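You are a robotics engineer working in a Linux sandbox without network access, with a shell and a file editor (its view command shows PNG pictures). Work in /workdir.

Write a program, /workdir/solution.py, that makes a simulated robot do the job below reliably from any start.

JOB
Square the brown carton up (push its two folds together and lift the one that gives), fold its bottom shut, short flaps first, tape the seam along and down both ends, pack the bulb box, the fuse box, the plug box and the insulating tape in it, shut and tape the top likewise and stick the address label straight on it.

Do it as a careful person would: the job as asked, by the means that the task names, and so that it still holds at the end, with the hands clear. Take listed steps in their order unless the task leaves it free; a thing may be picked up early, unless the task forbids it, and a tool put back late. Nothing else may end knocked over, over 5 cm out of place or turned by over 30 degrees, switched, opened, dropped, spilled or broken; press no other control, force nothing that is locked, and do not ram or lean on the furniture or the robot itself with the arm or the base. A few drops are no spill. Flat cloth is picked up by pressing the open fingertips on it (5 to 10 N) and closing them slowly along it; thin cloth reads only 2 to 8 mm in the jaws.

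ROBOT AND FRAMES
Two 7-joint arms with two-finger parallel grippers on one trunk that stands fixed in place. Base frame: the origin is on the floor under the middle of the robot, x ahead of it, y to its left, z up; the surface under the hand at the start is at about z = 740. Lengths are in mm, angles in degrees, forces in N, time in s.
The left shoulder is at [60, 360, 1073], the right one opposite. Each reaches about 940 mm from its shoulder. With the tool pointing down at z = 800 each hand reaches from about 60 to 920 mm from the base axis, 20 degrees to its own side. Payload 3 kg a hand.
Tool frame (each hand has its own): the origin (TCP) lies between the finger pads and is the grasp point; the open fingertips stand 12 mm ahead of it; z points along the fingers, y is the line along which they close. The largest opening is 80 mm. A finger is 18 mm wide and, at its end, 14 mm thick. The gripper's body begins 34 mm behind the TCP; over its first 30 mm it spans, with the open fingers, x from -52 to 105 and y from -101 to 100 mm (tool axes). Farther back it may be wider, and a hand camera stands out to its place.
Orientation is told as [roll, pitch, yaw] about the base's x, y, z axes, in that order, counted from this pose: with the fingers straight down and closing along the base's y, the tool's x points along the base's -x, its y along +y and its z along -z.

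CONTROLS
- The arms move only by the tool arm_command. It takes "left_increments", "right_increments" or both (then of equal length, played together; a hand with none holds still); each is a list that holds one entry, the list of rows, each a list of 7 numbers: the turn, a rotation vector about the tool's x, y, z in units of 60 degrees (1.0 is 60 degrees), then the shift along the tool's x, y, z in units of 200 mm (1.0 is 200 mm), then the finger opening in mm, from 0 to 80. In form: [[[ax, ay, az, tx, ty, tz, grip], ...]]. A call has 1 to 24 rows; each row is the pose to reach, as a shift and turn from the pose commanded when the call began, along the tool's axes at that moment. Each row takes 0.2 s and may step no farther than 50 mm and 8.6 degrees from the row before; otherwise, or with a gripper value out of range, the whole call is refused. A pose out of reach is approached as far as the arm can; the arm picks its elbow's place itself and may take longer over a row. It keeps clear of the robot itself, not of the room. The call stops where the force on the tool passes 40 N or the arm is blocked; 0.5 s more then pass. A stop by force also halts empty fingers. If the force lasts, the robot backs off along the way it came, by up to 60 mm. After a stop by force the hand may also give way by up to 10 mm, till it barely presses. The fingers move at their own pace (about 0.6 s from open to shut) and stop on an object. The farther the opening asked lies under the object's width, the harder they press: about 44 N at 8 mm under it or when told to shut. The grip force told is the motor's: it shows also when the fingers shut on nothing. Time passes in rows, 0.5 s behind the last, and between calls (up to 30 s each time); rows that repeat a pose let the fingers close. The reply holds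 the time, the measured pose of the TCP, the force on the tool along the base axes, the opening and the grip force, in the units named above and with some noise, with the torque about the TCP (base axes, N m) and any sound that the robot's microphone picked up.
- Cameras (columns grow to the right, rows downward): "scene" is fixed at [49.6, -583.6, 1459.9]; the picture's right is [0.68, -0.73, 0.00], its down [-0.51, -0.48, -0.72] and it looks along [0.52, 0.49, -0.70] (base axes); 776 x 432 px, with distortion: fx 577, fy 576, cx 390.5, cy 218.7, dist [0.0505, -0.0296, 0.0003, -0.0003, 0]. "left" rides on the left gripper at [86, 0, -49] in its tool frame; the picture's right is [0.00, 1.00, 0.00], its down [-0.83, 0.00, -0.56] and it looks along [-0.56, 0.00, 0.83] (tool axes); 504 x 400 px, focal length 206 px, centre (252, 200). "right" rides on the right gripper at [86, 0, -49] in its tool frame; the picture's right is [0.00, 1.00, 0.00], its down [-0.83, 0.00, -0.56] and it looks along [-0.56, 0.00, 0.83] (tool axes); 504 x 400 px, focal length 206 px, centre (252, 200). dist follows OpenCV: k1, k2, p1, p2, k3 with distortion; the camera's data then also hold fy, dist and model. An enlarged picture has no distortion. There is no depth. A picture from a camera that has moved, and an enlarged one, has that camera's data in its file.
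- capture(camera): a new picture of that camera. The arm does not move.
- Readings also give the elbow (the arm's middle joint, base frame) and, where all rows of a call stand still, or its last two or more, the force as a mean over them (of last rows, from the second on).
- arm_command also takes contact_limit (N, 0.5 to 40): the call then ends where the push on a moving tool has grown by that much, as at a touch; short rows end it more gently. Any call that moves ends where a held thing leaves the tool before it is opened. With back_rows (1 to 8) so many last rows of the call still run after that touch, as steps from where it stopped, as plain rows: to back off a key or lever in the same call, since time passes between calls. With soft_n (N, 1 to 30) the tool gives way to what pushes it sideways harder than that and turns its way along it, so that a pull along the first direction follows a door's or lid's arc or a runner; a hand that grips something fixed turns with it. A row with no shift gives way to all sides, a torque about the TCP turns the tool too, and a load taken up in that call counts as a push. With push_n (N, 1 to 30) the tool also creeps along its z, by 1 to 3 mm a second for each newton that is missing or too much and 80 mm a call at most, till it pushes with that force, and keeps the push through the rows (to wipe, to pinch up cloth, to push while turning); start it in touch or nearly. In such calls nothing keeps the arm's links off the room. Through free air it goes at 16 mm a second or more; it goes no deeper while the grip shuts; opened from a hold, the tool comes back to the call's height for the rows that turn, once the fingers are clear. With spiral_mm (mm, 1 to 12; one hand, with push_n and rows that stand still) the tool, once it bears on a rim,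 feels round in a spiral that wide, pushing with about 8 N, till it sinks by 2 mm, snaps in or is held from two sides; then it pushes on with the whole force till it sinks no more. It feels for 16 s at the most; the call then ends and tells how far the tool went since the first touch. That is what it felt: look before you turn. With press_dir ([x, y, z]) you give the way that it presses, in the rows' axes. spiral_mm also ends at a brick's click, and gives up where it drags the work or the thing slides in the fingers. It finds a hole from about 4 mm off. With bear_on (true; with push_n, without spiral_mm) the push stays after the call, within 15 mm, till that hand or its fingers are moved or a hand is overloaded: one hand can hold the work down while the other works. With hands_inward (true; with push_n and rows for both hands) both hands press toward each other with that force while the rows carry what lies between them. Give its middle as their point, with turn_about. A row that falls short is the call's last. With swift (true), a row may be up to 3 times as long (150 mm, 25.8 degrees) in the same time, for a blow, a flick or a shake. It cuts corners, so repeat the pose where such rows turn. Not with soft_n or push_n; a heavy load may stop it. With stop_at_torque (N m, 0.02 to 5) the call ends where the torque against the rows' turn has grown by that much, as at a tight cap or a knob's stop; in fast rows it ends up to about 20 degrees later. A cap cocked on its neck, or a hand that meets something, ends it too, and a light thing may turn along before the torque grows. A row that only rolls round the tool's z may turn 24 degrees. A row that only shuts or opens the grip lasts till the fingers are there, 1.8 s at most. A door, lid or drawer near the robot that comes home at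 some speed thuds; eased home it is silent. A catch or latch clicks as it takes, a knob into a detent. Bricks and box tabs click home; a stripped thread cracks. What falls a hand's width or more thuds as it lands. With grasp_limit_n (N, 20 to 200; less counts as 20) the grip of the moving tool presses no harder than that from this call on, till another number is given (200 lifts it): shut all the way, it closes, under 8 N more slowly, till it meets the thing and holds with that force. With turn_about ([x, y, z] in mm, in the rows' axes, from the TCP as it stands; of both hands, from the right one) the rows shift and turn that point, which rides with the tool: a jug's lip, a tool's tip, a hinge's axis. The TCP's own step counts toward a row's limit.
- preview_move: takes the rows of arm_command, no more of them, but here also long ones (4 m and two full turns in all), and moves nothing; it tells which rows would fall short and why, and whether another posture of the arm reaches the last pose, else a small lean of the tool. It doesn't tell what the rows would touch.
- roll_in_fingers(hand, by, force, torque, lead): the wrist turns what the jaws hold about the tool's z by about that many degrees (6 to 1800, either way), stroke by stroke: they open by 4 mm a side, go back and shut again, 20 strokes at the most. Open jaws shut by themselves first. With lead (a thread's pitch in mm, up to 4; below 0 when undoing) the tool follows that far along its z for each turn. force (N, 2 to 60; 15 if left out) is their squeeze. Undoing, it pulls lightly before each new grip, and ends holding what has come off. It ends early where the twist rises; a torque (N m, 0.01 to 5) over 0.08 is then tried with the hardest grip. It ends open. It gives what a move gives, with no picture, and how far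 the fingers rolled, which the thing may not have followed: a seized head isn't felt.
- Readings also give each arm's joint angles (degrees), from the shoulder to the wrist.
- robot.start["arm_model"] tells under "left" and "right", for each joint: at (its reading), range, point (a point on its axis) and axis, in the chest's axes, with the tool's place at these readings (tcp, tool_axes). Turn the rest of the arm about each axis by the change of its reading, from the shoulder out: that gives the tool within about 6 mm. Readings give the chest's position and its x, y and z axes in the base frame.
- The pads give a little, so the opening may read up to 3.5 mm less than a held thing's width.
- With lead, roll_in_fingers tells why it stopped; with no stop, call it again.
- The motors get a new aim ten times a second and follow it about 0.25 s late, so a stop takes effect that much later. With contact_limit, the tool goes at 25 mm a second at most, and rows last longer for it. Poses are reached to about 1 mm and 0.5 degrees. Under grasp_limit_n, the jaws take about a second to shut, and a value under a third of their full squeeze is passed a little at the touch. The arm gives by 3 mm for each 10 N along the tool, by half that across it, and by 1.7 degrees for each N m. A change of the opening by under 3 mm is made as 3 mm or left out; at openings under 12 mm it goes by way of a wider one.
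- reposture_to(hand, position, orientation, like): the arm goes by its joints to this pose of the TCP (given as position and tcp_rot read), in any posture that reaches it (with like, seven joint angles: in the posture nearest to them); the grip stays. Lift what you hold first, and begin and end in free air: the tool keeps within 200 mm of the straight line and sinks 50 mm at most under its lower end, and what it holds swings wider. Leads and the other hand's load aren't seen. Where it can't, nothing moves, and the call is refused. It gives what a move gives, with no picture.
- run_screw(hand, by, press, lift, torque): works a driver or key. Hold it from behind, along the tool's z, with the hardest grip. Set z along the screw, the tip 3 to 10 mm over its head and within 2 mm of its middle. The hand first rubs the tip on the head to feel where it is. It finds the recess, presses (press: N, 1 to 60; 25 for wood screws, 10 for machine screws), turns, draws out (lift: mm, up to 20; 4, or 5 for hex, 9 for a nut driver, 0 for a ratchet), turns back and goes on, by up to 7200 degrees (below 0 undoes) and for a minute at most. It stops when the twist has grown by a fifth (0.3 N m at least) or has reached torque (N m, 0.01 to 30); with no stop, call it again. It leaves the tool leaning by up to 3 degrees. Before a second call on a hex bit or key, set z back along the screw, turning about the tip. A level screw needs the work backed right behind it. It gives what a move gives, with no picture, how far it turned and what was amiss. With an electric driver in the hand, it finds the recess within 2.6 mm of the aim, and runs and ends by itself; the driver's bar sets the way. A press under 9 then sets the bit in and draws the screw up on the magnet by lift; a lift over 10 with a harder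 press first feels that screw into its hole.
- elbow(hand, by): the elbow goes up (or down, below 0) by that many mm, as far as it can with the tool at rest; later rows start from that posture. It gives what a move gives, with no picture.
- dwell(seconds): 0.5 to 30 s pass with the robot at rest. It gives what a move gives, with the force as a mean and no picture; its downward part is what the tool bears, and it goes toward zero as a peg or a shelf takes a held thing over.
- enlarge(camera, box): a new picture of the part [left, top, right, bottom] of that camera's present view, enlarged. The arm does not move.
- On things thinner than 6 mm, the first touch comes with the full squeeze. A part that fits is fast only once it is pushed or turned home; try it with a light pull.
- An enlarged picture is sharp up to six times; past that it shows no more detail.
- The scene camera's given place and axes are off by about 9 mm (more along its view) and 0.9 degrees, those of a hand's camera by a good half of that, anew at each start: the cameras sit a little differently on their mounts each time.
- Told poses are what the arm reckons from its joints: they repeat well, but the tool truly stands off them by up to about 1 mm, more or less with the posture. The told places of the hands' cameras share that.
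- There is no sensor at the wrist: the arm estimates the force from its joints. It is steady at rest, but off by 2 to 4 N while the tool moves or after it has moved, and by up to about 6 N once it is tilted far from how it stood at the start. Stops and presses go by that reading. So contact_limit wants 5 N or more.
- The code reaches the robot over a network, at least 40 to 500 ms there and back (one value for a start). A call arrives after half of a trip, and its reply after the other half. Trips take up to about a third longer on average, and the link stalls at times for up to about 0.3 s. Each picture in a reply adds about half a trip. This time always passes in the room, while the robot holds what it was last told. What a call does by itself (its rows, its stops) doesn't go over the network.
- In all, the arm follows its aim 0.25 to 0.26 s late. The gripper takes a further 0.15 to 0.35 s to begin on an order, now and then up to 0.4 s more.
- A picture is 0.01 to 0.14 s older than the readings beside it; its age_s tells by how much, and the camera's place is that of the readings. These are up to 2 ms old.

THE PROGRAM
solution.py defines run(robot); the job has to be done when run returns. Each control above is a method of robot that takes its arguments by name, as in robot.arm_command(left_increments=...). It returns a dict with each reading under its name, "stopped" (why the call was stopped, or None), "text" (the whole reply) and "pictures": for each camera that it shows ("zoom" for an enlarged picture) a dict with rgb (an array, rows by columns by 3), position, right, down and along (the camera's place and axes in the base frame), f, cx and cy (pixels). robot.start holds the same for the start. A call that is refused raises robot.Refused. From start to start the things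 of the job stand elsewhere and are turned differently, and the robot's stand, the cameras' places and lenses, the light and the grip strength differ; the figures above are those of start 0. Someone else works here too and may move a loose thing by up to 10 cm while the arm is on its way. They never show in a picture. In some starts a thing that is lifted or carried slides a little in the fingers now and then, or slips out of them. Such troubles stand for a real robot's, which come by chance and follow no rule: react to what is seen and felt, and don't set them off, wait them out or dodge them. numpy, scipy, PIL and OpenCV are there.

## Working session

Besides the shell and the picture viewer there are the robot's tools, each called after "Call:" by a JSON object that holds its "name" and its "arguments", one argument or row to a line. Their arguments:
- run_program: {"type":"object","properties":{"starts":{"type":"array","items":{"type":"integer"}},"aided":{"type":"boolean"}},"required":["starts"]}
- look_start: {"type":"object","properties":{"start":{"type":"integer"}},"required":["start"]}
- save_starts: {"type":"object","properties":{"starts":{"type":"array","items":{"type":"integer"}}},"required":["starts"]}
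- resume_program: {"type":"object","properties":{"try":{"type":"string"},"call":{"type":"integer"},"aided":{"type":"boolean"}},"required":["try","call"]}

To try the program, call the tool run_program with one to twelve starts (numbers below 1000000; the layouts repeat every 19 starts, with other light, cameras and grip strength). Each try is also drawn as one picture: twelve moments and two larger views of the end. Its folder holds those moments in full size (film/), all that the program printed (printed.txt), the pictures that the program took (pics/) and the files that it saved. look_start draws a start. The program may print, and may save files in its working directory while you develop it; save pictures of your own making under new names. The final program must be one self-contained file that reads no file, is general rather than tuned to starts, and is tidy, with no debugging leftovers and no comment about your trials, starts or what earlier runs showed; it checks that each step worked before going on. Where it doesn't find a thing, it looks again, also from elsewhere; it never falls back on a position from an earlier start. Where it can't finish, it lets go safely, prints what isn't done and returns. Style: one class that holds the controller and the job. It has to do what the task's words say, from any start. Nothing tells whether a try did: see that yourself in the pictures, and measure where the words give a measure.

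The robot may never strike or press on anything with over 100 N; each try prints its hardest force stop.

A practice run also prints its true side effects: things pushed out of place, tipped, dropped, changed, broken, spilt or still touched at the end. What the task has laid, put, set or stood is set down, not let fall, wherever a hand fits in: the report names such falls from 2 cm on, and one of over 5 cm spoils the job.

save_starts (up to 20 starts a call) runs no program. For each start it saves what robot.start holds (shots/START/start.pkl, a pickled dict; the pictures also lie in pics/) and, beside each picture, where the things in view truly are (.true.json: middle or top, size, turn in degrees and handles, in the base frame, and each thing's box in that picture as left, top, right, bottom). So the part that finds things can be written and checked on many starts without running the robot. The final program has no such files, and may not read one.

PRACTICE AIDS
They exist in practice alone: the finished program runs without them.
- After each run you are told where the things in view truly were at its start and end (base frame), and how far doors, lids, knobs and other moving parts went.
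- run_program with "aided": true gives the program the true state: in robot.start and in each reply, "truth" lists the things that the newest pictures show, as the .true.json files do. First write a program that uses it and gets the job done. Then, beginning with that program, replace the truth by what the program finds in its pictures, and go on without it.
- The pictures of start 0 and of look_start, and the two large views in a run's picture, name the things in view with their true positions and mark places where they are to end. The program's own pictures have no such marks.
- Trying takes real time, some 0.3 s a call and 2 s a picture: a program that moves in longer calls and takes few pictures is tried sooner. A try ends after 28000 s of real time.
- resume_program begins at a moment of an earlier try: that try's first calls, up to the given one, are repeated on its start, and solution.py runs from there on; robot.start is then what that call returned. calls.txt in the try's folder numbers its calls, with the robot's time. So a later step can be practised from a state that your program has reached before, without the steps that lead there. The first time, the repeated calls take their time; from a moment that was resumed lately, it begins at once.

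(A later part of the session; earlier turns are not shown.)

Call:
{"name": "run_program", "arguments": {
  "starts": [154,155,156,157,158,159,160,161,162,163]
}}

```text
start 154: the program ran to its end; ended at 1863 s after 762 calls; force stops 0; side effects: none; picture: runs/116_start154/film.png
truly, at the start (base frame, mm): brown carton middle [506.0, -113.0, 742.0], turned -53.0 degrees; bulb box middle [365.0, 139.0, 760.0], turned -1.0 degrees; brown carton inside top [471.0, -140.0, 818.0], turned -53.0 degrees; fuse box middle [394.0, 218.0, 752.0], turned 35.0 degrees; plug box middle [495.0, 236.0, 760.0], turned 6.0 degrees; insulating tape middle [486.0, 127.0, 749.0], turned -88.0 degrees; address label middle [608.0, 143.0, 815.0], turned -88.0 degrees; brown carton back wall middle [597.0, -232.0, 751.0], turned to 178.0 degrees (shut 90.0, open 0.0); brown carton back top flap middle [668.0, -178.0, 751.0], turned to 0.0 degrees (shut 90.0, open 0.0); label feeder middle [634.0, 144.0, 777.0], turned -88.0 degrees; brown carton back bottom flap middle [526.0, -286.0, 751.0], turned to 0.0 degrees (shut 90.0, open 0.0); carton leaflet middle [852.0, -104.0, 873.0], turned -84.0 degrees; brown carton front top flap middle [577.0, -59.0, 742.0], turned to 0.0 degrees (shut 90.0, open 0.0); brown carton left wall middle [485.0, -85.0, 748.0], turned to 2.0 degrees (shut 90.0, open 0.0); brown carton left top flap middle [552.0, -33.0, 748.0], turned to 0.0 degrees (shut 90.0, open 0.0); brown carton front bottom flap middle [436.0, -166.0, 742.0], turned to 0.0 degrees (shut 90.0, open 0.0)
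truly, at the end (base frame, mm): brown carton middle [532.0, -80.0, 792.0], turned 30.0 degrees; bulb box middle [589.0, -173.0, 764.0], turned 120.0 degrees; brown carton inside top [570.0, -147.0, 748.0], turned 30.0 degrees; fuse box middle [589.0, -174.0, 795.0], turned -60.0 degrees; plug box middle [550.0, -107.0, 763.0], turned -149.0 degrees; insulating tape middle [548.0, -107.0, 793.0], turned 31.0 degrees; address label middle [561.0, -110.0, 845.0], turned -60.0 degrees; red tape gun middle [509.0, -456.0, 769.0], turned 18.0 degrees
truly, parts that move: brown carton back wall turns from 90 (shut) to 0 (open) degrees: 178 at the start, 46.1 to 178 on the way, 92.1 at the end; brown carton back top flap turns from 90 (shut) to 0 (open) degrees: 0 at the start, -88.1 to 90.3 on the way, 90.2 at the end; brown carton back bottom flap turns from 90 (shut) to 0 (open) degrees: 0 at the start, 0 to 90.3 on the way, 90 at the end; brown carton front top flap turns from 90 (shut) to 0 (open) degrees: 0 at the start, -87.6 to 90.3 on the way, 90.3 at the end; brown carton left wall turns from 90 (shut) to 0 (open) degrees: 2 at the start, 2 to 133.9 on the way, 87.9 at the end; brown carton left top flap turns from 90 (shut) to 0 (open) degrees: 0 at the start, 0 to 148.2 on the way, 90 at the end; brown carton front bottom flap turns from 90 (shut) to 0 (open) degrees: 0 at the start, 0 to 90.3 on the way, 90 at the end; brown carton left bottom flap turns from 90 (shut) to 0 (open) degrees: 0 at the start, 0 to 148.1 on the way, 89.7 at the end
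Trouble: stopped in row 4 (right hand): the held thing left the tool; the commanded pose is now the measured one
Trouble: stopped in row 4 (right hand): the held thing left the tool; the commanded pose is now the measured one

start 155: the program ran to its end; ended at 1389 s after 699 calls; force stops 0; side effects: none; picture: runs/116_start155/film.png
truly, at the start (base frame, mm): brown carton middle [533.0, -130.0, 742.0], turned -90.0 degrees; bulb box middle [385.0, 41.0, 760.0], turned 112.0 degrees; brown carton inside top [488.0, -130.0, 818.0], turned -90.0 degrees; fuse box middle [397.0, 190.0, 752.0], turned -20.0 degrees; plug box middle [570.0, 162.0, 760.0], turned 89.0 degrees; insulating tape middle [552.0, 32.0, 749.0], turned -89.0 degrees; address label middle [658.0, 125.0, 815.0], turned -90.0 degrees; label feeder middle [684.0, 125.0, 777.0], turned -90.0 degrees; brown carton left wall middle [533.0, -95.0, 748.0], turned to 2.0 degrees (shut 90.0, open 0.0); brown carton back wall middle [533.0, -280.0, 751.0], turned to 178.0 degrees (shut 90.0, open 0.0); brown carton front bottom flap middle [444.0, -130.0, 742.0], turned to 0.0 degrees (shut 90.0, open 0.0); brown carton left bottom flap middle [448.0, -95.0, 748.0], turned to 0.0 degrees (shut 90.0, open 0.0); brown carton back bottom flap middle [444.0, -280.0, 751.0], turned to 0.0 degrees (shut 90.0, open 0.0); brown carton left top flap middle [618.0, -95.0, 748.0], turned to 0.0 degrees (shut 90.0, open 0.0); brown carton front top flap middle [622.0, -130.0, 742.0], turned to 0.0 degrees (shut 90.0, open 0.0); brown carton back top flap middle [622.0, -280.0, 751.0], turned to 0.0 degrees (shut 90.0, open 0.0)
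truly, at the end (base frame, mm): brown carton middle [522.0, -97.0, 792.0], turned 30.0 degrees; brown carton inside top [559.0, -164.0, 748.0], turned 30.0 degrees; plug box middle [542.0, -123.0, 763.0], turned 29.0 degrees; insulating tape middle [544.0, -128.0, 793.0], turned 23.0 degrees; address label middle [547.0, -130.0, 845.0], turned -61.0 degrees; red tape gun middle [564.0, -528.0, 769.0], turned 9.0 degrees
truly, parts that move: brown carton left wall turns from 90 (shut) to 0 (open) degrees: 2 at the start, 2 to 133.1 on the way, 87.5 at the end; brown carton back wall turns from 90 (shut) to 0 (open) degrees: 178 at the start, 46.9 to 178 on the way, 92.5 at the end; brown carton front bottom flap turns from 90 (shut) to 0 (open) degrees: 0 at the start, 0 to 90.3 on the way, 90 at the end; brown carton left bottom flap turns from 90 (shut) to 0 (open) degrees: 0 at the start, 0 to 147.4 on the way, 89.7 at the end; brown carton back bottom flap turns from 90 (shut) to 0 (open) degrees: 0 at the start, -0.3 to 90.3 on the way, 90 at the end; brown carton left top flap turns from 90 (shut) to 0 (open) degrees: 0 at the start, 0 to 149.2 on the way, 90.4 at the end; brown carton front top flap turns from 90 (shut) to 0 (open) degrees: 0 at the start, -87.1 to 90.3 on the way, 90.3 at the end; brown carton back top flap turns from 90 (shut) to 0 (open) degrees: 0 at the start, -88.7 to 90.3 on the way, 90.2 at the end
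Trouble: stopped in row 3 (right hand): the held thing left the tool; the commanded pose is now the measured one

start 156: the program ran to its end; ended at 1290 s after 654 calls; force stops 0; side effects: none; picture: runs/116_start156/film.png
truly, at the start (base frame, mm): brown carton middle [484.0, -167.0, 742.0], turned -72.0 degrees; bulb box middle [563.0, 40.0, 760.0], turned -148.0 degrees; brown carton inside top [441.0, -180.0, 818.0], turned -72.0 degrees; fuse box middle [430.0, 95.0, 752.0], turned -23.0 degrees; plug box middle [518.0, 166.0, 760.0], turned 86.0 degrees; insulating tape middle [663.0, -24.0, 749.0], turned -44.0 degrees; address label middle [665.0, 130.0, 815.0], turned -87.0 degrees; brown carton back top flap middle [614.0, -282.0, 751.0], turned to 0.0 degrees (shut 90.0, open 0.0); brown carton back wall middle [530.0, -309.0, 751.0], turned to 178.0 degrees (shut 90.0, open 0.0); label feeder middle [691.0, 131.0, 777.0], turned -87.0 degrees; brown carton right wall middle [541.0, -343.0, 744.0], turned to 2.0 degrees (shut 90.0, open 0.0); red tape gun middle [611.0, -485.0, 769.0], turned 3.0 degrees; brown carton back bottom flap middle [445.0, -336.0, 751.0], turned to 0.0 degrees (shut 90.0, open 0.0); brown carton right bottom flap middle [460.0, -369.0, 744.0], turned to -0.0 degrees (shut 90.0, open 0.0); brown carton front top flap middle [568.0, -139.0, 742.0], turned to 0.0 degrees (shut 90.0, open 0.0); brown carton left top flap middle [554.0, -107.0, 748.0], turned to 0.0 degrees (shut 90.0, open 0.0)
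truly, at the end (base frame, mm): brown carton middle [523.0, -95.0, 792.0], turned 29.0 degrees; bulb box middle [569.0, -190.0, 764.0], turned 119.0 degrees; insulating tape middle [540.0, -133.0, 793.0], turned 134.0 degrees; address label middle [545.0, -130.0, 845.0], turned -61.0 degrees
truly, parts that move: brown carton back top flap turns from 90 (shut) to 0 (open) degrees: 0 at the start, -88.2 to 90.3 on the way, 90.2 at the end; brown carton back wall turns from 90 (shut) to 0 (open) degrees: 178 at the start, 45.7 to 178 on the way, 91.5 at the end; brown carton right wall turns from 90 (shut) to 0 (open) degrees: 2 at the start, 2 to 134.3 on the way, 88.5 at the end; brown carton back bottom flap turns from 90 (shut) to 0 (open) degrees: 0 at the start, -0.1 to 90.3 on the way, 90 at the end; brown carton right bottom flap turns from 90 (shut) to 0 (open) degrees: -0 at the start, -0 to 148.8 on the way, 89.7 at the end; brown carton front top flap turns from 90 (shut) to 0 (open) degrees: 0 at the start, -86.6 to 90.3 on the way, 90.3 at the end; brown carton left top flap turns from 90 (shut) to 0 (open) degrees: 0 at the start, -1.5 to 148 on the way, 90 at the end; brown carton front bottom flap turns from 90 (shut) to 0 (open) degrees: 0 at the start, 0 to 90.3 on the way, 90 at the end

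start 157: the program ran to its end; ended at 1093 s after 548 calls; force stops 2, the hardest at 73 N; side effects: none; picture: runs/116_start157/film.png
truly, at the start (base frame, mm): brown carton middle [464.0, -172.0, 742.0], turned -70.0 degrees; bulb box middle [429.0, 34.0, 760.0], turned -114.0 degrees; brown carton inside top [422.0, -187.0, 818.0], turned -70.0 degrees; fuse box middle [455.0, 156.0, 752.0], turned -109.0 degrees; plug box middle [531.0, 182.0, 760.0], turned 94.0 degrees; insulating tape middle [567.0, 45.0, 749.0], turned -177.0 degrees; address label middle [676.0, 57.0, 815.0], turned -92.0 degrees; label feeder middle [702.0, 56.0, 777.0], turned -92.0 degrees; brown carton back wall middle [515.0, -313.0, 751.0], turned to 178.0 degrees (shut 90.0, open 0.0); brown carton back bottom flap middle [432.0, -343.0, 751.0], turned to 0.0 degrees (shut 90.0, open 0.0); box file middle [913.0, 115.0, 890.0], turned -88.0 degrees; brown carton left wall middle [452.0, -139.0, 748.0], turned to 2.0 degrees (shut 90.0, open 0.0); brown carton front bottom flap middle [380.0, -203.0, 742.0], turned to 0.0 degrees (shut 90.0, open 0.0); brown carton left bottom flap middle [372.0, -168.0, 748.0], turned to 0.0 degrees (shut 90.0, open 0.0); brown carton right wall middle [527.0, -346.0, 744.0], turned to 2.0 degrees (shut 90.0, open 0.0); brown carton right bottom flap middle [448.0, -375.0, 744.0], turned to -0.0 degrees (shut 90.0, open 0.0)
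truly, at the end (base frame, mm): brown carton middle [418.0, -318.0, 792.0], turned 17.0 degrees; bulb box middle [452.0, -419.0, 764.0], turned -75.0 degrees; brown carton inside top [441.0, -392.0, 748.0], turned 17.0 degrees; fuse box middle [453.0, -422.0, 796.0], turned 16.0 degrees; plug box middle [429.0, -352.0, 764.0], turned -163.0 degrees; insulating tape middle [608.0, 45.0, 749.0], turned -18.0 degrees; address label middle [676.0, 57.0, 815.0], turned -92.0 degrees; brown carton left top flap middle [338.0, -424.0, 877.0], turned to 1.0 degrees (shut 90.0, open 0.0); brown carton back top flap middle [479.0, -491.0, 867.0], turned to -51.3 degrees (shut 90.0, open 0.0); brown carton left wall middle [337.0, -424.0, 792.0], turned to 87.5 degrees (shut 90.0, open 0.0); brown carton back wall middle [470.0, -463.0, 792.0], turned to 92.5 degrees (shut 90.0, open 0.0); brown carton front top flap middle [409.0, -290.0, 867.0], turned to -51.1 degrees (shut 90.0, open 0.0); brown carton right top flap middle [549.0, -358.0, 877.0], turned to 2.8 degrees (shut 90.0, open 0.0); brown carton left bottom flap middle [373.0, -411.0, 746.0], turned to 89.9 degrees (shut 90.0, open 0.0); brown carton back bottom flap middle [458.0, -427.0, 742.0], turned to 90.2 degrees (shut 90.0, open 0.0)
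truly, parts that move: brown carton back wall turns from 90 (shut) to 0 (open) degrees: 178 at the start, 46 to 178 on the way, 92.5 at the end; brown carton back bottom flap turns from 90 (shut) to 0 (open) degrees: 0 at the start, 0 to 90.3 on the way, 90.2 at the end; brown carton left wall turns from 90 (shut) to 0 (open) degrees: 2 at the start, 2 to 134 on the way, 87.5 at the end; brown carton front bottom flap turns from 90 (shut) to 0 (open) degrees: 0 at the start, 0 to 90.3 on the way, 90.2 at the end; brown carton left bottom flap turns from 90 (shut) to 0 (open) degrees: 0 at the start, 0 to 148 on the way, 89.9 at the end; brown carton right wall turns from 90 (shut) to 0 (open) degrees: 2 at the start, 2 to 134 on the way, 87.5 at the end; brown carton right bottom flap turns from 90 (shut) to 0 (open) degrees: -0 at the start, -0 to 146.4 on the way, 89.9 at the end; brown carton left top flap turns from 90 (shut) to 0 (open) degrees: 0 at the start, 0 to 4.1 on the way, 1 at the end
Backing off: stopped in row 4 (right hand): the force on the tool passed its limit at 47 N (the readings are from after the stop); the commanded pose is now the measured one
Backing off: stopped in row 12 (right hand): the force on the tool passed its limit at 73 N (the readings are from after the stop); the commanded pose is now the measured one
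Trouble: stopped in row 8 (left hand): the held thing left the tool; the commanded pose is now the measured one
Trouble: stopped in row 7 (right hand): the held thing left the tool; the commanded pose is now the measured one
Trouble: stopped (right hand): the held thing left the tool; the commanded pose is now the measured one
Trouble: no room on the desk
Trouble: no room on the desk
Trouble: no room on the desk
Not done: packing the insulating tape, raising the flaps, folding the short top flaps, folding the long top flaps, taping the top, sticking the label on, putting the tape gun back.

start 158: the program ran to its end; ended at 1422 s after 659 calls; force stops 0; side effects: none; picture: runs/116_start158/film.png
truly, at the start (base frame, mm): bulb box middle [397.0, 98.0, 760.0], turned 47.0 degrees; brown carton inside top [343.0, -87.0, 818.0], turned -94.0 degrees; plug box middle [449.0, 198.0, 760.0], turned 91.0 degrees; insulating tape middle [556.0, 58.0, 749.0], turned -54.0 degrees; address label middle [544.0, 194.0, 815.0], turned -80.0 degrees; brown carton front top flap middle [476.0, -97.0, 742.0], turned to 0.0 degrees (shut 90.0, open 0.0); brown carton left top flap middle [474.0, -62.0, 748.0], turned to 0.0 degrees (shut 90.0, open 0.0); carton leaflet middle [786.0, -145.0, 873.0], turned -94.0 degrees; brown carton back top flap middle [464.0, -247.0, 751.0], turned to 0.0 degrees (shut 90.0, open 0.0); label feeder middle [570.0, 199.0, 777.0], turned -80.0 degrees; box file middle [813.0, 165.0, 890.0], turned -88.0 degrees; brown carton right top flap middle [458.0, -281.0, 744.0], turned to -0.0 degrees (shut 90.0, open 0.0); brown carton left wall middle [390.0, -55.0, 748.0], turned to 2.0 degrees (shut 90.0, open 0.0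); brown carton back wall middle [376.0, -240.0, 751.0], turned to 178.0 degrees (shut 90.0, open 0.0); brown carton right wall middle [373.0, -275.0, 744.0], turned to 2.0 degrees (shut 90.0, open 0.0); brown carton left bottom flap middle [305.0, -49.0, 748.0], turned to 0.0 degrees (shut 90.0, open 0.0)
truly, at the end (base frame, mm): brown carton middle [440.0, -133.0, 792.0], turned 40.0 degrees; bulb box middle [507.0, -212.0, 764.0], turned 130.0 degrees; brown carton inside top [489.0, -192.0, 748.0], turned 40.0 degrees; insulating tape middle [462.0, -158.0, 793.0], turned -49.0 degrees; address label middle [474.0, -158.0, 845.0], turned -50.0 degrees; red tape gun middle [506.0, -483.0, 769.0], turned 8.0 degrees; brown carton left top flap middle [434.0, -238.0, 839.0], turned to 90.0 degrees (shut 90.0, open 0.0)
truly, parts that move: brown carton front top flap turns from 90 (shut) to 0 (open) degrees: 0 at the start, -87.3 to 90.3 on the way, 90.3 at the end; brown carton left top flap turns from 90 (shut) to 0 (open) degrees: 0 at the start, 0 to 146.9 on the way, 90 at the end; brown carton back top flap turns from 90 (shut) to 0 (open) degrees: 0 at the start, -87.6 to 90.3 on the way, 90.2 at the end; brown carton right top flap turns from 90 (shut) to 0 (open) degrees: -0 at the start, -0 to 145.5 on the way, 90 at the end; brown carton left wall turns from 90 (shut) to 0 (open) degrees: 2 at the start, 2 to 134.5 on the way, 88.8 at the end; brown carton back wall turns from 90 (shut) to 0 (open) degrees: 178 at the start, 45.5 to 178 on the way, 91.2 at the end; brown carton right wall turns from 90 (shut) to 0 (open) degrees: 2 at the start, 2 to 134.5 on the way, 88.8 at the end; brown carton left bottom flap turns from 90 (shut) to 0 (open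) degrees: 0 at the start, 0 to 146.6 on the way, 89.7 at the end

start 159: the program ran to its end; ended at 119 s after 88 calls; force stops 0; side effects: none; picture: runs/116_start159/film.png
truly, at the start (base frame, mm): bulb box middle [327.0, 94.0, 760.0], turned 59.0 degrees; brown carton inside top [341.0, -116.0, 819.0], turned -79.0 degrees; fuse box middle [331.0, 236.0, 752.0], turned 39.0 degrees; plug box middle [452.0, 228.0, 760.0], turned -172.0 degrees; insulating tape middle [424.0, 134.0, 749.0], turned 46.0 degrees; address label middle [574.0, 203.0, 815.0], turned -83.0 degrees; carton leaflet middle [757.0, -188.0, 873.0], turned -94.0 degrees; label feeder middle [600.0, 206.0, 777.0], turned -83.0 degrees; brown carton back top flap middle [502.0, -236.0, 751.0], turned to 0.0 degrees (shut 90.0, open 0.0); box file middle [813.0, 165.0, 890.0], turned -88.0 degrees; red tape gun middle [451.0, -428.0, 769.0], turned 19.0 degrees; brown carton back wall middle [414.0, -254.0, 751.0], turned to 178.0 degrees (shut 90.0, open 0.0); brown carton right wall middle [421.0, -288.0, 744.0], turned to 2.0 degrees (shut 90.0, open 0.0); brown carton front top flap middle [472.0, -89.0, 742.0], turned to 0.0 degrees (shut 90.0, open 0.0); twine spool middle [788.0, -475.0, 779.0], turned 90.0 degrees; brown carton left top flap middle [462.0, -56.0, 748.0], turned to 0.0 degrees (shut 90.0, open 0.0)
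truly, at the end (base frame, mm): bulb box middle [327.0, 94.0, 760.0], turned 59.0 degrees; brown carton inside top [341.0, -116.0, 819.0], turned -79.0 degrees; fuse box middle [331.0, 236.0, 752.0], turned 39.0 degrees; plug box middle [452.0, 228.0, 760.0], turned -172.0 degrees; insulating tape middle [424.0, 134.0, 749.0], turned 46.0 degrees; address label middle [574.0, 203.0, 815.0], turned -83.0 degrees; red tape gun middle [451.0, -428.0, 769.0], turned 19.0 degrees
truly, parts that move: brown carton back top flap turns from 90 (shut) to 0 (open) degrees: 0 at the start, 0 to 0 on the way, 0 at the end; brown carton back wall turns from 90 (shut) to 0 (open) degrees: 178 at the start, 178 to 178 on the way, 178 at the end; brown carton right wall turns from 90 (shut) to 0 (open) degrees: 2 at the start, 2 to 2 on the way, 2 at the end; brown carton front top flap turns from 90 (shut) to 0 (open) degrees: 0 at the start, 0 to 0 on the way, 0 at the end; brown carton left top flap turns from 90 (shut) to 0 (open) degrees: 0 at the start, 0 to 0 on the way, 0 at the end; brown carton back bottom flap turns from 90 (shut) to 0 (open) degrees: 0 at the start, 0 to 0 on the way, 0 at the end; brown carton right bottom flap turns from 90 (shut) to 0 (open) degrees: -0 at the start, -0 to -0 on the way, -0 at the end; brown carton left wall turns from 90 (shut) to 0 (open) degrees: 2 at the start, 2 to 2 on the way, 2 at the end
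Trouble: no posture of the arms fits
Trouble: no posture of the arms fits
Trouble: no posture of the arms fits
Trouble: no posture of the arms fits
Not done: squaring the carton, standing it up, folding the short bottom flaps, folding the long bottom flaps, taping the bottom, putting the tape gun back, tipping it on end, tipping it upright, spreading the flaps, packing the bulb box, packing the fuse box, packing the plug box, packing the insulating tape, raising the flaps, folding the short top flaps, folding the long top flaps, taping the top, sticking the label on, putting the tape gun back.

start 160: the program ran to its end; ended at 1368 s after 670 calls; force stops 0; side effects: none; picture: runs/116_start160/film.png
truly, at the start (base frame, mm): brown carton middle [521.0, -150.0, 742.0], turned -77.0 degrees; bulb box middle [446.0, 64.0, 760.0], turned -59.0 degrees; brown carton inside top [478.0, -160.0, 818.0], turned -77.0 degrees; fuse box middle [413.0, 178.0, 752.0], turned -68.0 degrees; plug box middle [539.0, 159.0, 760.0], turned 160.0 degrees; insulating tape middle [549.0, 32.0, 749.0], turned -160.0 degrees; address label middle [661.0, 60.0, 815.0], turned -80.0 degrees; brown carton back wall middle [556.0, -296.0, 751.0], turned to 178.0 degrees (shut 90.0, open 0.0); brown carton back top flap middle [642.0, -275.0, 751.0], turned to 0.0 degrees (shut 90.0, open 0.0); brown carton right wall middle [564.0, -330.0, 744.0], turned to 2.0 degrees (shut 90.0, open 0.0); brown carton right top flap middle [646.0, -310.0, 744.0], turned to -0.0 degrees (shut 90.0, open 0.0); brown carton back bottom flap middle [469.0, -316.0, 751.0], turned to 0.0 degrees (shut 90.0, open 0.0); brown carton right bottom flap middle [481.0, -350.0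, 744.0], turned to -0.0 degrees (shut 90.0, open 0.0); brown carton front top flap middle [607.0, -129.0, 742.0], turned to 0.0 degrees (shut 90.0, open 0.0); brown carton left wall middle [513.0, -116.0, 748.0], turned to 2.0 degrees (shut 90.0, open 0.0); brown carton left top flap middle [596.0, -96.0, 748.0], turned to 0.0 degrees (shut 90.0, open 0.0)
truly, at the end (base frame, mm): brown carton middle [520.0, -94.0, 792.0], turned 30.0 degrees; plug box middle [540.0, -120.0, 763.0], turned 30.0 degrees; insulating tape middle [546.0, -134.0, 793.0], turned -37.0 degrees; address label middle [543.0, -126.0, 845.0], turned -60.0 degrees; red tape gun middle [553.0, -522.0, 769.0], turned 15.0 degrees
truly, parts that move: brown carton back wall turns from 90 (shut) to 0 (open) degrees: 178 at the start, 46 to 178 on the way, 91.4 at the end; brown carton back top flap turns from 90 (shut) to 0 (open) degrees: 0 at the start, -87.9 to 90.3 on the way, 90.2 at the end; brown carton right wall turns from 90 (shut) to 0 (open) degrees: 2 at the start, 2 to 134 on the way, 88.6 at the end; brown carton right top flap turns from 90 (shut) to 0 (open) degrees: -0 at the start, -0 to 146.1 on the way, 90 at the end; brown carton back bottom flap turns from 90 (shut) to 0 (open) degrees: 0 at the start, 0 to 90.3 on the way, 90 at the end; brown carton right bottom flap turns from 90 (shut) to 0 (open) degrees: -0 at the start, -0 to 149 on the way, 89.7 at the end; brown carton front top flap turns from 90 (shut) to 0 (open) degrees: 0 at the start, -87 to 90.3 on the way, 90.3 at the end; brown carton left wall turns from 90 (shut) to 0 (open) degrees: 2 at the start, 2 to 134 on the way, 88.6 at the end

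start 161: the program ran to its end; ended at 1759 s after 723 calls; force stops 0; side effects: none; picture: runs/116_start161/film.png
truly, at the start (base frame, mm): brown carton middle [461.0, -103.0, 742.0], turned -90.0 degrees; bulb box middle [444.0, 76.0, 760.0], turned 78.0 degrees; brown carton inside top [416.0, -104.0, 818.0], turned -90.0 degrees; fuse box middle [318.0, 143.0, 752.0], turned -169.0 degrees; plug box middle [469.0, 197.0, 760.0], turned 178.0 degrees; insulating tape middle [554.0, 91.0, 749.0], turned -35.0 degrees; address label middle [571.0, 205.0, 815.0], turned -86.0 degrees; carton leaflet middle [793.0, -189.0, 873.0], turned -83.0 degrees; brown carton back top flap middle [551.0, -253.0, 751.0], turned to 0.0 degrees (shut 90.0, open 0.0); label feeder middle [597.0, 207.0, 777.0], turned -86.0 degrees; brown carton right top flap middle [547.0, -288.0, 744.0], turned to -0.0 degrees (shut 90.0, open 0.0); brown carton front top flap middle [550.0, -103.0, 742.0], turned to 0.0 degrees (shut 90.0, open 0.0); brown carton back wall middle [462.0, -253.0, 751.0], turned to 178.0 degrees (shut 90.0, open 0.0); brown carton left top flap middle [546.0, -68.0, 748.0], turned to 0.0 degrees (shut 90.0, open 0.0); brown carton right wall middle [462.0, -289.0, 744.0], turned to 2.0 degrees (shut 90.0, open 0.0); box file middle [813.0, 165.0, 890.0], turned -88.0 degrees
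truly, at the end (base frame, mm): brown carton middle [469.0, -124.0, 792.0], turned 39.0 degrees; bulb box middle [539.0, -203.0, 764.0], turned 129.0 degrees; fuse box middle [540.0, -205.0, 796.0], turned -50.0 degrees; insulating tape middle [497.0, -152.0, 793.0], turned 159.0 degrees; address label middle [500.0, -153.0, 845.0], turned -51.0 degrees; red tape gun middle [481.0, -467.0, 769.0], turned 11.0 degrees
truly, parts that move: brown carton back top flap turns from 90 (shut) to 0 (open) degrees: 0 at the start, -87.9 to 90.3 on the way, 90.2 at the end; brown carton right top flap turns from 90 (shut) to 0 (open) degrees: -0 at the start, -0 to 148.2 on the way, 90 at the end; brown carton front top flap turns from 90 (shut) to 0 (open) degrees: 0 at the start, -87 to 90.3 on the way, 90.3 at the end; brown carton back wall turns from 90 (shut) to 0 (open) degrees: 178 at the start, 46 to 178 on the way, 91.6 at the end; brown carton left top flap turns from 90 (shut) to 0 (open) degrees: 0 at the start, 0 to 147.3 on the way, 90 at the end; brown carton right wall turns from 90 (shut) to 0 (open) degrees: 2 at the start, 2 to 134 on the way, 88.4 at the end; brown carton back bottom flap turns from 90 (shut) to 0 (open) degrees: 0 at the start, -0.2 to 90.4 on the way, 90 at the end; brown carton right bottom flap turns from 90 (shut) to 0 (open) degrees: -0 at the start, -0 to 149.6 on the way, 89.7 at the end

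start 162: the program ran to its end; ended at 1301 s after 646 calls; force stops 0; side effects: none; picture: runs/116_start162/film.png
truly, at the start (base frame, mm): brown carton middle [612.0, -171.0, 742.0], turned -101.0 degrees; bulb box middle [487.0, 34.0, 760.0], turned 12.0 degrees; brown carton inside top [568.0, -163.0, 818.0], turned -101.0 degrees; fuse box middle [443.0, 124.0, 752.0], turned -75.0 degrees; plug box middle [573.0, 118.0, 760.0], turned -128.0 degrees; insulating tape middle [587.0, 5.0, 749.0], turned 146.0 degrees; address label middle [708.0, 75.0, 815.0], turned -90.0 degrees; brown carton back wall middle [583.0, -318.0, 751.0], turned to 178.0 degrees (shut 90.0, open 0.0); brown carton right wall middle [576.0, -353.0, 744.0], turned to 2.0 degrees (shut 90.0, open 0.0); brown carton back top flap middle [670.0, -336.0, 751.0], turned to 0.0 degrees (shut 90.0, open 0.0); brown carton back bottom flap middle [496.0, -301.0, 751.0], turned to 0.0 degrees (shut 90.0, open 0.0); brown carton right top flap middle [660.0, -369.0, 744.0], turned to -0.0 degrees (shut 90.0, open 0.0); brown carton right bottom flap middle [493.0, -337.0, 744.0], turned to -0.0 degrees (shut 90.0, open 0.0); brown carton front top flap middle [699.0, -188.0, 742.0], turned to 0.0 degrees (shut 90.0, open 0.0); brown carton left wall middle [619.0, -137.0, 748.0], turned to 2.0 degrees (shut 90.0, open 0.0); brown carton front bottom flap middle [525.0, -154.0, 742.0], turned to 0.0 degrees (shut 90.0, open 0.0)
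truly, at the end (base frame, mm): brown carton middle [523.0, -100.0, 792.0], turned 29.0 degrees; bulb box middle [581.0, -189.0, 764.0], turned -61.0 degrees; plug box middle [546.0, -129.0, 763.0], turned 29.0 degrees; insulating tape middle [546.0, -132.0, 793.0], turned -68.0 degrees; address label middle [547.0, -132.0, 845.0], turned -60.0 degrees
truly, parts that move: brown carton back wall turns from 90 (shut) to 0 (open) degrees: 178 at the start, 45.9 to 178 on the way, 92.5 at the end; brown carton right wall turns from 90 (shut) to 0 (open) degrees: 2 at the start, 2 to 134.1 on the way, 87.5 at the end; brown carton back top flap turns from 90 (shut) to 0 (open) degrees: 0 at the start, -88.1 to 90.3 on the way, 90.2 at the end; brown carton back bottom flap turns from 90 (shut) to 0 (open) degrees: 0 at the start, -0.2 to 90.3 on the way, 90 at the end; brown carton right top flap turns from 90 (shut) to 0 (open) degrees: -0 at the start, -0 to 147.1 on the way, 90 at the end; brown carton right bottom flap turns from 90 (shut) to 0 (open) degrees: -0 at the start, -0 to 148.5 on the way, 89.7 at the end; brown carton front top flap turns from 90 (shut) to 0 (open) degrees: 0 at the start, -87.5 to 90.3 on the way, 90.3 at the end; brown carton left wall turns from 90 (shut) to 0 (open) degrees: 2 at the start, 2 to 134.1 on the way, 87.5 at the end

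start 163: the program ran to its end; ended at 1524 s after 781 calls; force stops 0; side effects: none; picture: runs/116_start163/film.png
truly, at the start (base frame, mm): brown carton middle [573.0, -191.0, 742.0], turned -86.0 degrees; bulb box middle [369.0, -106.0, 760.0], turned -29.0 degrees; brown carton inside top [528.0, -194.0, 818.0], turned -86.0 degrees; fuse box middle [417.0, 43.0, 752.0], turned 91.0 degrees; plug box middle [513.0, 84.0, 760.0], turned -19.0 degrees; insulating tape middle [502.0, -21.0, 749.0], turned -123.0 degrees; address label middle [614.0, 72.0, 815.0], turned -85.0 degrees; label feeder middle [640.0, 74.0, 777.0], turned -85.0 degrees; brown carton back bottom flap middle [495.0, -347.0, 751.0], turned to 0.0 degrees (shut 90.0, open 0.0); brown carton right bottom flap middle [501.0, -382.0, 744.0], turned to -0.0 degrees (shut 90.0, open 0.0); brown carton back wall middle [583.0, -340.0, 751.0], turned to 178.0 degrees (shut 90.0, open 0.0); brown carton front bottom flap middle [484.0, -197.0, 742.0], turned to 0.0 degrees (shut 90.0, open 0.0); brown carton right wall middle [586.0, -376.0, 744.0], turned to 2.0 degrees (shut 90.0, open 0.0); brown carton left bottom flap middle [485.0, -162.0, 748.0], turned to 0.0 degrees (shut 90.0, open 0.0); brown carton left wall middle [570.0, -156.0, 748.0], turned to 2.0 degrees (shut 90.0, open 0.0); brown carton back top flap middle [672.0, -334.0, 751.0], turned to 0.0 degrees (shut 90.0, open 0.0)
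truly, at the end (base frame, mm): brown carton middle [485.0, -191.0, 792.0], turned 30.0 degrees; bulb box middle [541.0, -280.0, 764.0], turned 120.0 degrees; brown carton inside top [523.0, -258.0, 748.0], turned 30.0 degrees; fuse box middle [543.0, -287.0, 796.0], turned 120.0 degrees; plug box middle [504.0, -217.0, 763.0], turned -151.0 degrees; insulating tape middle [505.0, -219.0, 793.0], turned 174.0 degrees; address label middle [514.0, -223.0, 845.0], turned -60.0 degrees; brown carton left top flap middle [461.0, -292.0, 839.0], turned to 90.0 degrees (shut 90.0, open 0.0); red tape gun middle [526.0, -576.0, 769.0], turned 14.0 degrees; brown carton left wall middle [429.0, -312.0, 792.0], turned to 87.8 degrees (shut 90.0, open 0.0); brown carton back top flap middle [547.0, -288.0, 843.0], turned to 90.2 degrees (shut 90.0, open 0.0)
truly, parts that move: brown carton back bottom flap turns from 90 (shut) to 0 (open) degrees: 0 at the start, 0 to 90.3 on the way, 90 at the end; brown carton right bottom flap turns from 90 (shut) to 0 (open) degrees: -0 at the start, -0.1 to 148.4 on the way, 89.7 at the end; brown carton back wall turns from 90 (shut) to 0 (open) degrees: 178 at the start, 46.1 to 178 on the way, 92.2 at the end; brown carton front bottom flap turns from 90 (shut) to 0 (open) degrees: 0 at the start, 0 to 90.3 on the way, 90 at the end; brown carton right wall turns from 90 (shut) to 0 (open) degrees: 2 at the start, 2 to 133.9 on the way, 87.8 at the end; brown carton left bottom flap turns from 90 (shut) to 0 (open) degrees: 0 at the start, 0 to 146.4 on the way, 89.7 at the end; brown carton left wall turns from 90 (shut) to 0 (open) degrees: 2 at the start, 2 to 133.9 on the way, 87.8 at the end; brown carton back top flap turns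 from 90 (shut) to 0 (open) degrees: 0 at the start, -88.2 to 90.3 on the way, 90.2 at the end
Trouble: the tape does not stick
Trouble: stopped in row 1 (left hand): the held thing left the tool; the commanded pose is now the measured one
```

```bash
cd /workdir; ls runs/116_start157 runs/116_start157/film; cat runs/116_start157/calls.txt | awk 'NR%1==0' | grep -n -i "stop" | head; sed -n 1,5p runs/116_start157/calls.txt; python3 mk.py last=2
```

```text
runs/116_start157:
calls.txt
film
film.png
pics
printed.txt
solution.py

runs/116_start157/film:
00_0s.png
01_36s.png
02_70s.png
03_113s.png
04_166s.png
05_270s.png
06_342s.png
07_477s.png
08_595s.png
09_816s.png
10_959s.png
11_1093s.png
1 1.8 s arm_command
2 3.5 s reposture_to
3 5.0 s reposture_to
4 7.1 s reposture_to
5 8.0 s arm_command
```

View /workdir/runs/116_start157/film.png

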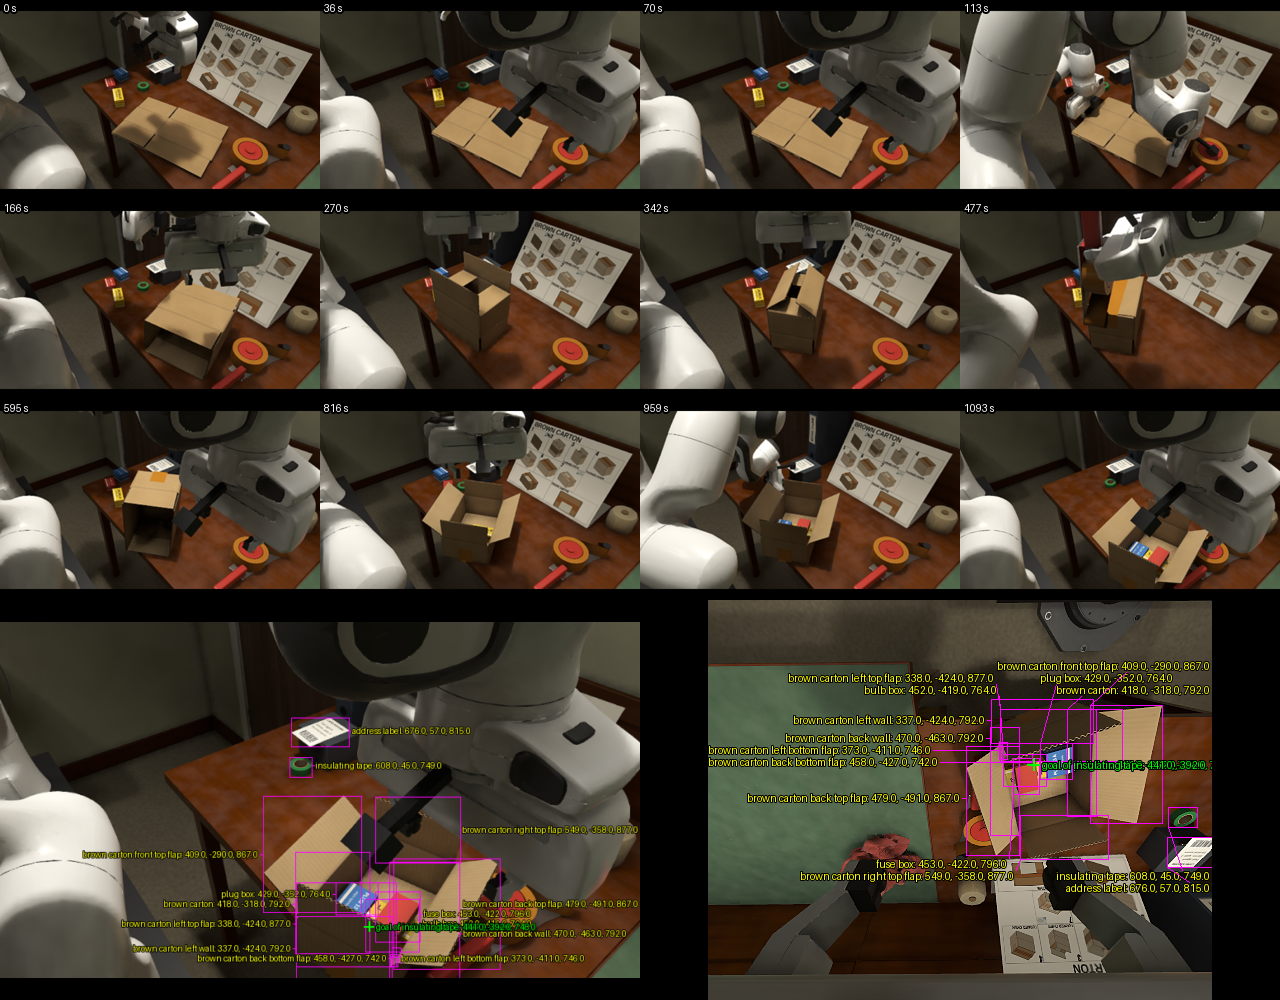

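```bash
cd /workdir; python3 mk.py last=13; grep -n "def label_shape" -A12 src/a_head.py; grep -n "def hand_points" -A22 src/a_head.py; grep -n "def hand_spheres" -A14 src/a_head.py
```

```text
189:def label_shape():
190-    """The label, its length along x, and the feeder under it."""
191-    return [solid((0, 0, LABEL_LEVEL - TABLE), (57, 38, 0.2), colour='white'),
192-            solid((26, 0, 37), (59, 60, 37))]
193-
194-
195-def ways_to_lie(name):
196-    """How a loose thing can lie, the usual way first: a size with the height last, or the gun's roll."""
197-    if name not in GOODS:
198-        return [0, 180, 90, -90] if name == 'tape gun' else [None]
199-    size = GOODS[name][0]
200-    others = {other for other in itertools.permutations(size) if other[0] >= other[1]} - {size}
201-    return [size] + sorted(others) * name.endswith('box')
270:def hand_points(opening):
271-    """Points on the edges of the hand's body, its block, its camera and its fingers, in the tool frame."""
272-    boxes = [((-20, -104, -100), (20, 104, -34)), ((-55, -17, -80), (-31, 17, -44)), ((74, -14, -82), (111, 14, -49)),
273-             ((-44, -30, -200), (44, 30, -110))]
274-    for k in (-1, 1):
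275-        boxes += [((-9, k * opening / 2, -8), (9, k * (opening / 2 + 13), 12)),
276-                  ((-10, k * opening / 2, -34), (10, k * (opening / 2 + 24), -22))]
277-    return np.array([point for low, high in boxes for point in itertools.product(
278-        *(np.linspace(a, b, int(abs(b - a) / 25) + 2) for a, b in zip(low, high)))])
279-
280-
281-def penalty(value, good, bad):
282-    """Nothing while a value is on the good side, 10 at the bad mark, and very much beyond that."""
283-    share = np.maximum((good - value) / (good - bad), 0)
284-    return 10 * np.minimum(share, 3) ** 2 + 100 * (share > 1)
285-
286-
287-def rows_between(start, leg, step, turn):
288-    """Steps of the hands from their poses through those of a leg, all hands in time."""
289-    paths = {hand: leg[hand] for hand in HANDS if hand in leg}
290-    rows, last = {hand: [] for hand in paths}, dict(start)
291-    for i in range(max(len(path) for path in paths.values())):
292-        goals = {hand: path[min(i, len(path) - 1)] for hand, path in paths.items()}
259:def hand_spheres(opening):
260-    """Spheres (x, y, z, radius) that fill the hand, its camera and its wrist, in the tool frame."""
261-    spheres = [(-42, 0, -62, 22), (92, 0, -66, 21), (55, 0, -82, 10), (0, 0, -130, 48), (0, 0, -185, 52),
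262-               (0, 0, -240, 52)]
263-    spheres += [(0, y, z, 21) for y in np.linspace(-84, 84, 7) for z in (-55, -82)]
264-    for k in (-1, 1):
265-        spheres += [(0, k * (opening / 2 + 5), 3, 10), (0, k * (opening / 2 + 14), -22, 12),
266-                    (0, k * 92, -46, 15), (0, k * 70, -130, 26)]
267-    return np.array(spheres)
268-
269-
270-def hand_points(opening):
271-    """Points on the edges of the hand's body, its block, its camera and its fingers, in the tool frame."""
272-    boxes = [((-20, -104, -100), (20, 104, -34)), ((-55, -17, -80), (-31, 17, -44)), ((74, -14, -82), (111, 14, -49)),
273-             ((-44, -30, -200), (44, 30, -110))]
```

Call:
{"name": "run_program", "arguments": {
  "starts": [157,159],
  "aided": true
}}

```text
start 157: the program ran to its end; ended at 861 s after 423 calls; force stops 0; side effects: none; picture: runs/117_start157/film.png
truly, at the start (base frame, mm): brown carton middle [464.0, -172.0, 742.0], turned -70.0 degrees; bulb box middle [429.0, 34.0, 760.0], turned -114.0 degrees; brown carton inside top [422.0, -187.0, 818.0], turned -70.0 degrees; fuse box middle [455.0, 156.0, 752.0], turned -109.0 degrees; plug box middle [531.0, 182.0, 760.0], turned 94.0 degrees; insulating tape middle [567.0, 45.0, 749.0], turned -177.0 degrees; address label middle [676.0, 57.0, 815.0], turned -92.0 degrees; label feeder middle [702.0, 56.0, 777.0], turned -92.0 degrees; brown carton back wall middle [515.0, -313.0, 751.0], turned to 178.0 degrees (shut 90.0, open 0.0); brown carton back bottom flap middle [432.0, -343.0, 751.0], turned to 0.0 degrees (shut 90.0, open 0.0); box file middle [913.0, 115.0, 890.0], turned -88.0 degrees; brown carton left wall middle [452.0, -139.0, 748.0], turned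 to 2.0 degrees (shut 90.0, open 0.0); brown carton front bottom flap middle [380.0, -203.0, 742.0], turned to 0.0 degrees (shut 90.0, open 0.0); brown carton left bottom flap middle [372.0, -168.0, 748.0], turned to 0.0 degrees (shut 90.0, open 0.0); brown carton right wall middle [527.0, -346.0, 744.0], turned to 2.0 degrees (shut 90.0, open 0.0); brown carton right bottom flap middle [448.0, -375.0, 744.0], turned to -0.0 degrees (shut 90.0, open 0.0)
truly, at the end (base frame, mm): brown carton middle [587.0, -123.0, 792.0], turned 0.0 degrees; bulb box middle [589.0, -229.0, 764.0], turned -90.0 degrees; brown carton inside top [587.0, -200.0, 748.0], turned 0.0 degrees; fuse box middle [589.0, -234.0, 796.0], turned 90.0 degrees; plug box middle [588.0, -155.0, 764.0], turned -180.0 degrees; insulating tape middle [589.0, -157.0, 793.0], turned -57.0 degrees; address label middle [676.0, 57.0, 815.0], turned -92.0 degrees; brown carton front top flap middle [587.0, -94.0, 867.0], turned to -50.5 degrees (shut 90.0, open 0.0); brown carton left top flap middle [478.0, -201.0, 877.0], turned to 0.0 degrees (shut 90.0, open 0.0); brown carton right top flap middle [701.0, -200.0, 877.0], turned to 1.2 degrees (shut 90.0, open 0.0); brown carton back top flap middle [593.0, -307.0, 867.0], turned to -51.6 degrees (shut 90.0, open 0.0); brown carton left wall middle [478.0, -201.0, 792.0], turned to 87.6 degrees (shut 90.0, open 0.0); brown carton back wall middle [593.0, -277.0, 792.0], turned to 92.4 degrees (shut 90.0, open 0.0); brown carton right wall middle [702.0, -200.0, 792.0], turned to 87.6 degrees (shut 90.0, open 0.0); brown carton front bottom flap middle [587.0, -162.0, 742.0], turned to 90.2 degrees (shut 90.0, open 0.0); brown carton left bottom flap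 middle [516.0, -199.0, 746.0], turned to 89.9 degrees (shut 90.0, open 0.0)
truly, parts that move: brown carton back wall turns from 90 (shut) to 0 (open) degrees: 178 at the start, 46 to 178 on the way, 92.4 at the end; brown carton back bottom flap turns from 90 (shut) to 0 (open) degrees: 0 at the start, -0.3 to 90.3 on the way, 90.2 at the end; brown carton left wall turns from 90 (shut) to 0 (open) degrees: 2 at the start, 2 to 134 on the way, 87.6 at the end; brown carton front bottom flap turns from 90 (shut) to 0 (open) degrees: 0 at the start, 0 to 90.3 on the way, 90.2 at the end; brown carton left bottom flap turns from 90 (shut) to 0 (open) degrees: 0 at the start, 0 to 146.1 on the way, 89.9 at the end; brown carton right wall turns from 90 (shut) to 0 (open) degrees: 2 at the start, 2 to 134 on the way, 87.6 at the end; brown carton right bottom flap turns from 90 (shut) to 0 (open) degrees: -0 at the start, -0 to 149.7 on the way, 89.9 at the end; brown carton left top flap turns from 90 (shut) to 0 (open) degrees: 0 at the start, 0 to 0 on the way, 0 at the end
Trouble: stopped in row 6 (right hand): the held thing left the tool; the commanded pose is now the measured one

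start 159: the program ran to its end; ended at 121 s after 88 calls; force stops 0; side effects: none; picture: runs/117_start159/film.png
truly, at the start (base frame, mm): bulb box middle [327.0, 94.0, 760.0], turned 59.0 degrees; brown carton inside top [341.0, -116.0, 819.0], turned -79.0 degrees; fuse box middle [331.0, 236.0, 752.0], turned 39.0 degrees; plug box middle [452.0, 228.0, 760.0], turned -172.0 degrees; insulating tape middle [424.0, 134.0, 749.0], turned 46.0 degrees; address label middle [574.0, 203.0, 815.0], turned -83.0 degrees; carton leaflet middle [757.0, -188.0, 873.0], turned -94.0 degrees; label feeder middle [600.0, 206.0, 777.0], turned -83.0 degrees; brown carton back top flap middle [502.0, -236.0, 751.0], turned to 0.0 degrees (shut 90.0, open 0.0); box file middle [813.0, 165.0, 890.0], turned -88.0 degrees; red tape gun middle [451.0, -428.0, 769.0], turned 19.0 degrees; brown carton back wall middle [414.0, -254.0, 751.0], turned to 178.0 degrees (shut 90.0, open 0.0); brown carton right wall middle [421.0, -288.0, 744.0], turned to 2.0 degrees (shut 90.0, open 0.0); brown carton front top flap middle [472.0, -89.0, 742.0], turned to 0.0 degrees (shut 90.0, open 0.0); twine spool middle [788.0, -475.0, 779.0], turned 90.0 degrees; brown carton left top flap middle [462.0, -56.0, 748.0], turned to 0.0 degrees (shut 90.0, open 0.0)
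truly, at the end (base frame, mm): bulb box middle [327.0, 94.0, 760.0], turned 59.0 degrees; brown carton inside top [341.0, -116.0, 819.0], turned -79.0 degrees; fuse box middle [331.0, 236.0, 752.0], turned 39.0 degrees; plug box middle [452.0, 228.0, 760.0], turned -172.0 degrees; insulating tape middle [424.0, 134.0, 749.0], turned 46.0 degrees; address label middle [574.0, 203.0, 815.0], turned -83.0 degrees; red tape gun middle [451.0, -428.0, 769.0], turned 19.0 degrees
truly, parts that move: brown carton back top flap turns from 90 (shut) to 0 (open) degrees: 0 at the start, 0 to 0 on the way, 0 at the end; brown carton back wall turns from 90 (shut) to 0 (open) degrees: 178 at the start, 178 to 178 on the way, 178 at the end; brown carton right wall turns from 90 (shut) to 0 (open) degrees: 2 at the start, 2 to 2 on the way, 2 at the end; brown carton front top flap turns from 90 (shut) to 0 (open) degrees: 0 at the start, 0 to 0 on the way, 0 at the end; brown carton left top flap turns from 90 (shut) to 0 (open) degrees: 0 at the start, 0 to 0 on the way, 0 at the end; brown carton back bottom flap turns from 90 (shut) to 0 (open) degrees: 0 at the start, 0 to 0 on the way, 0 at the end; brown carton right bottom flap turns from 90 (shut) to 0 (open) degrees: -0 at the start, -0 to -0 on the way, -0 at the end; brown carton left wall turns from 90 (shut) to 0 (open) degrees: 2 at the start, 2 to 2 on the way, 2 at the end
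Trouble: no posture of the arms fits
Trouble: no posture of the arms fits
Trouble: no posture of the arms fits
Trouble: no posture of the arms fits
Not done: squaring the carton, standing it up, folding the short bottom flaps, folding the long bottom flaps, taping the bottom, putting the tape gun back, tipping it on end, tipping it upright, spreading the flaps, packing the bulb box, packing the fuse box, packing the plug box, packing the insulating tape.
```

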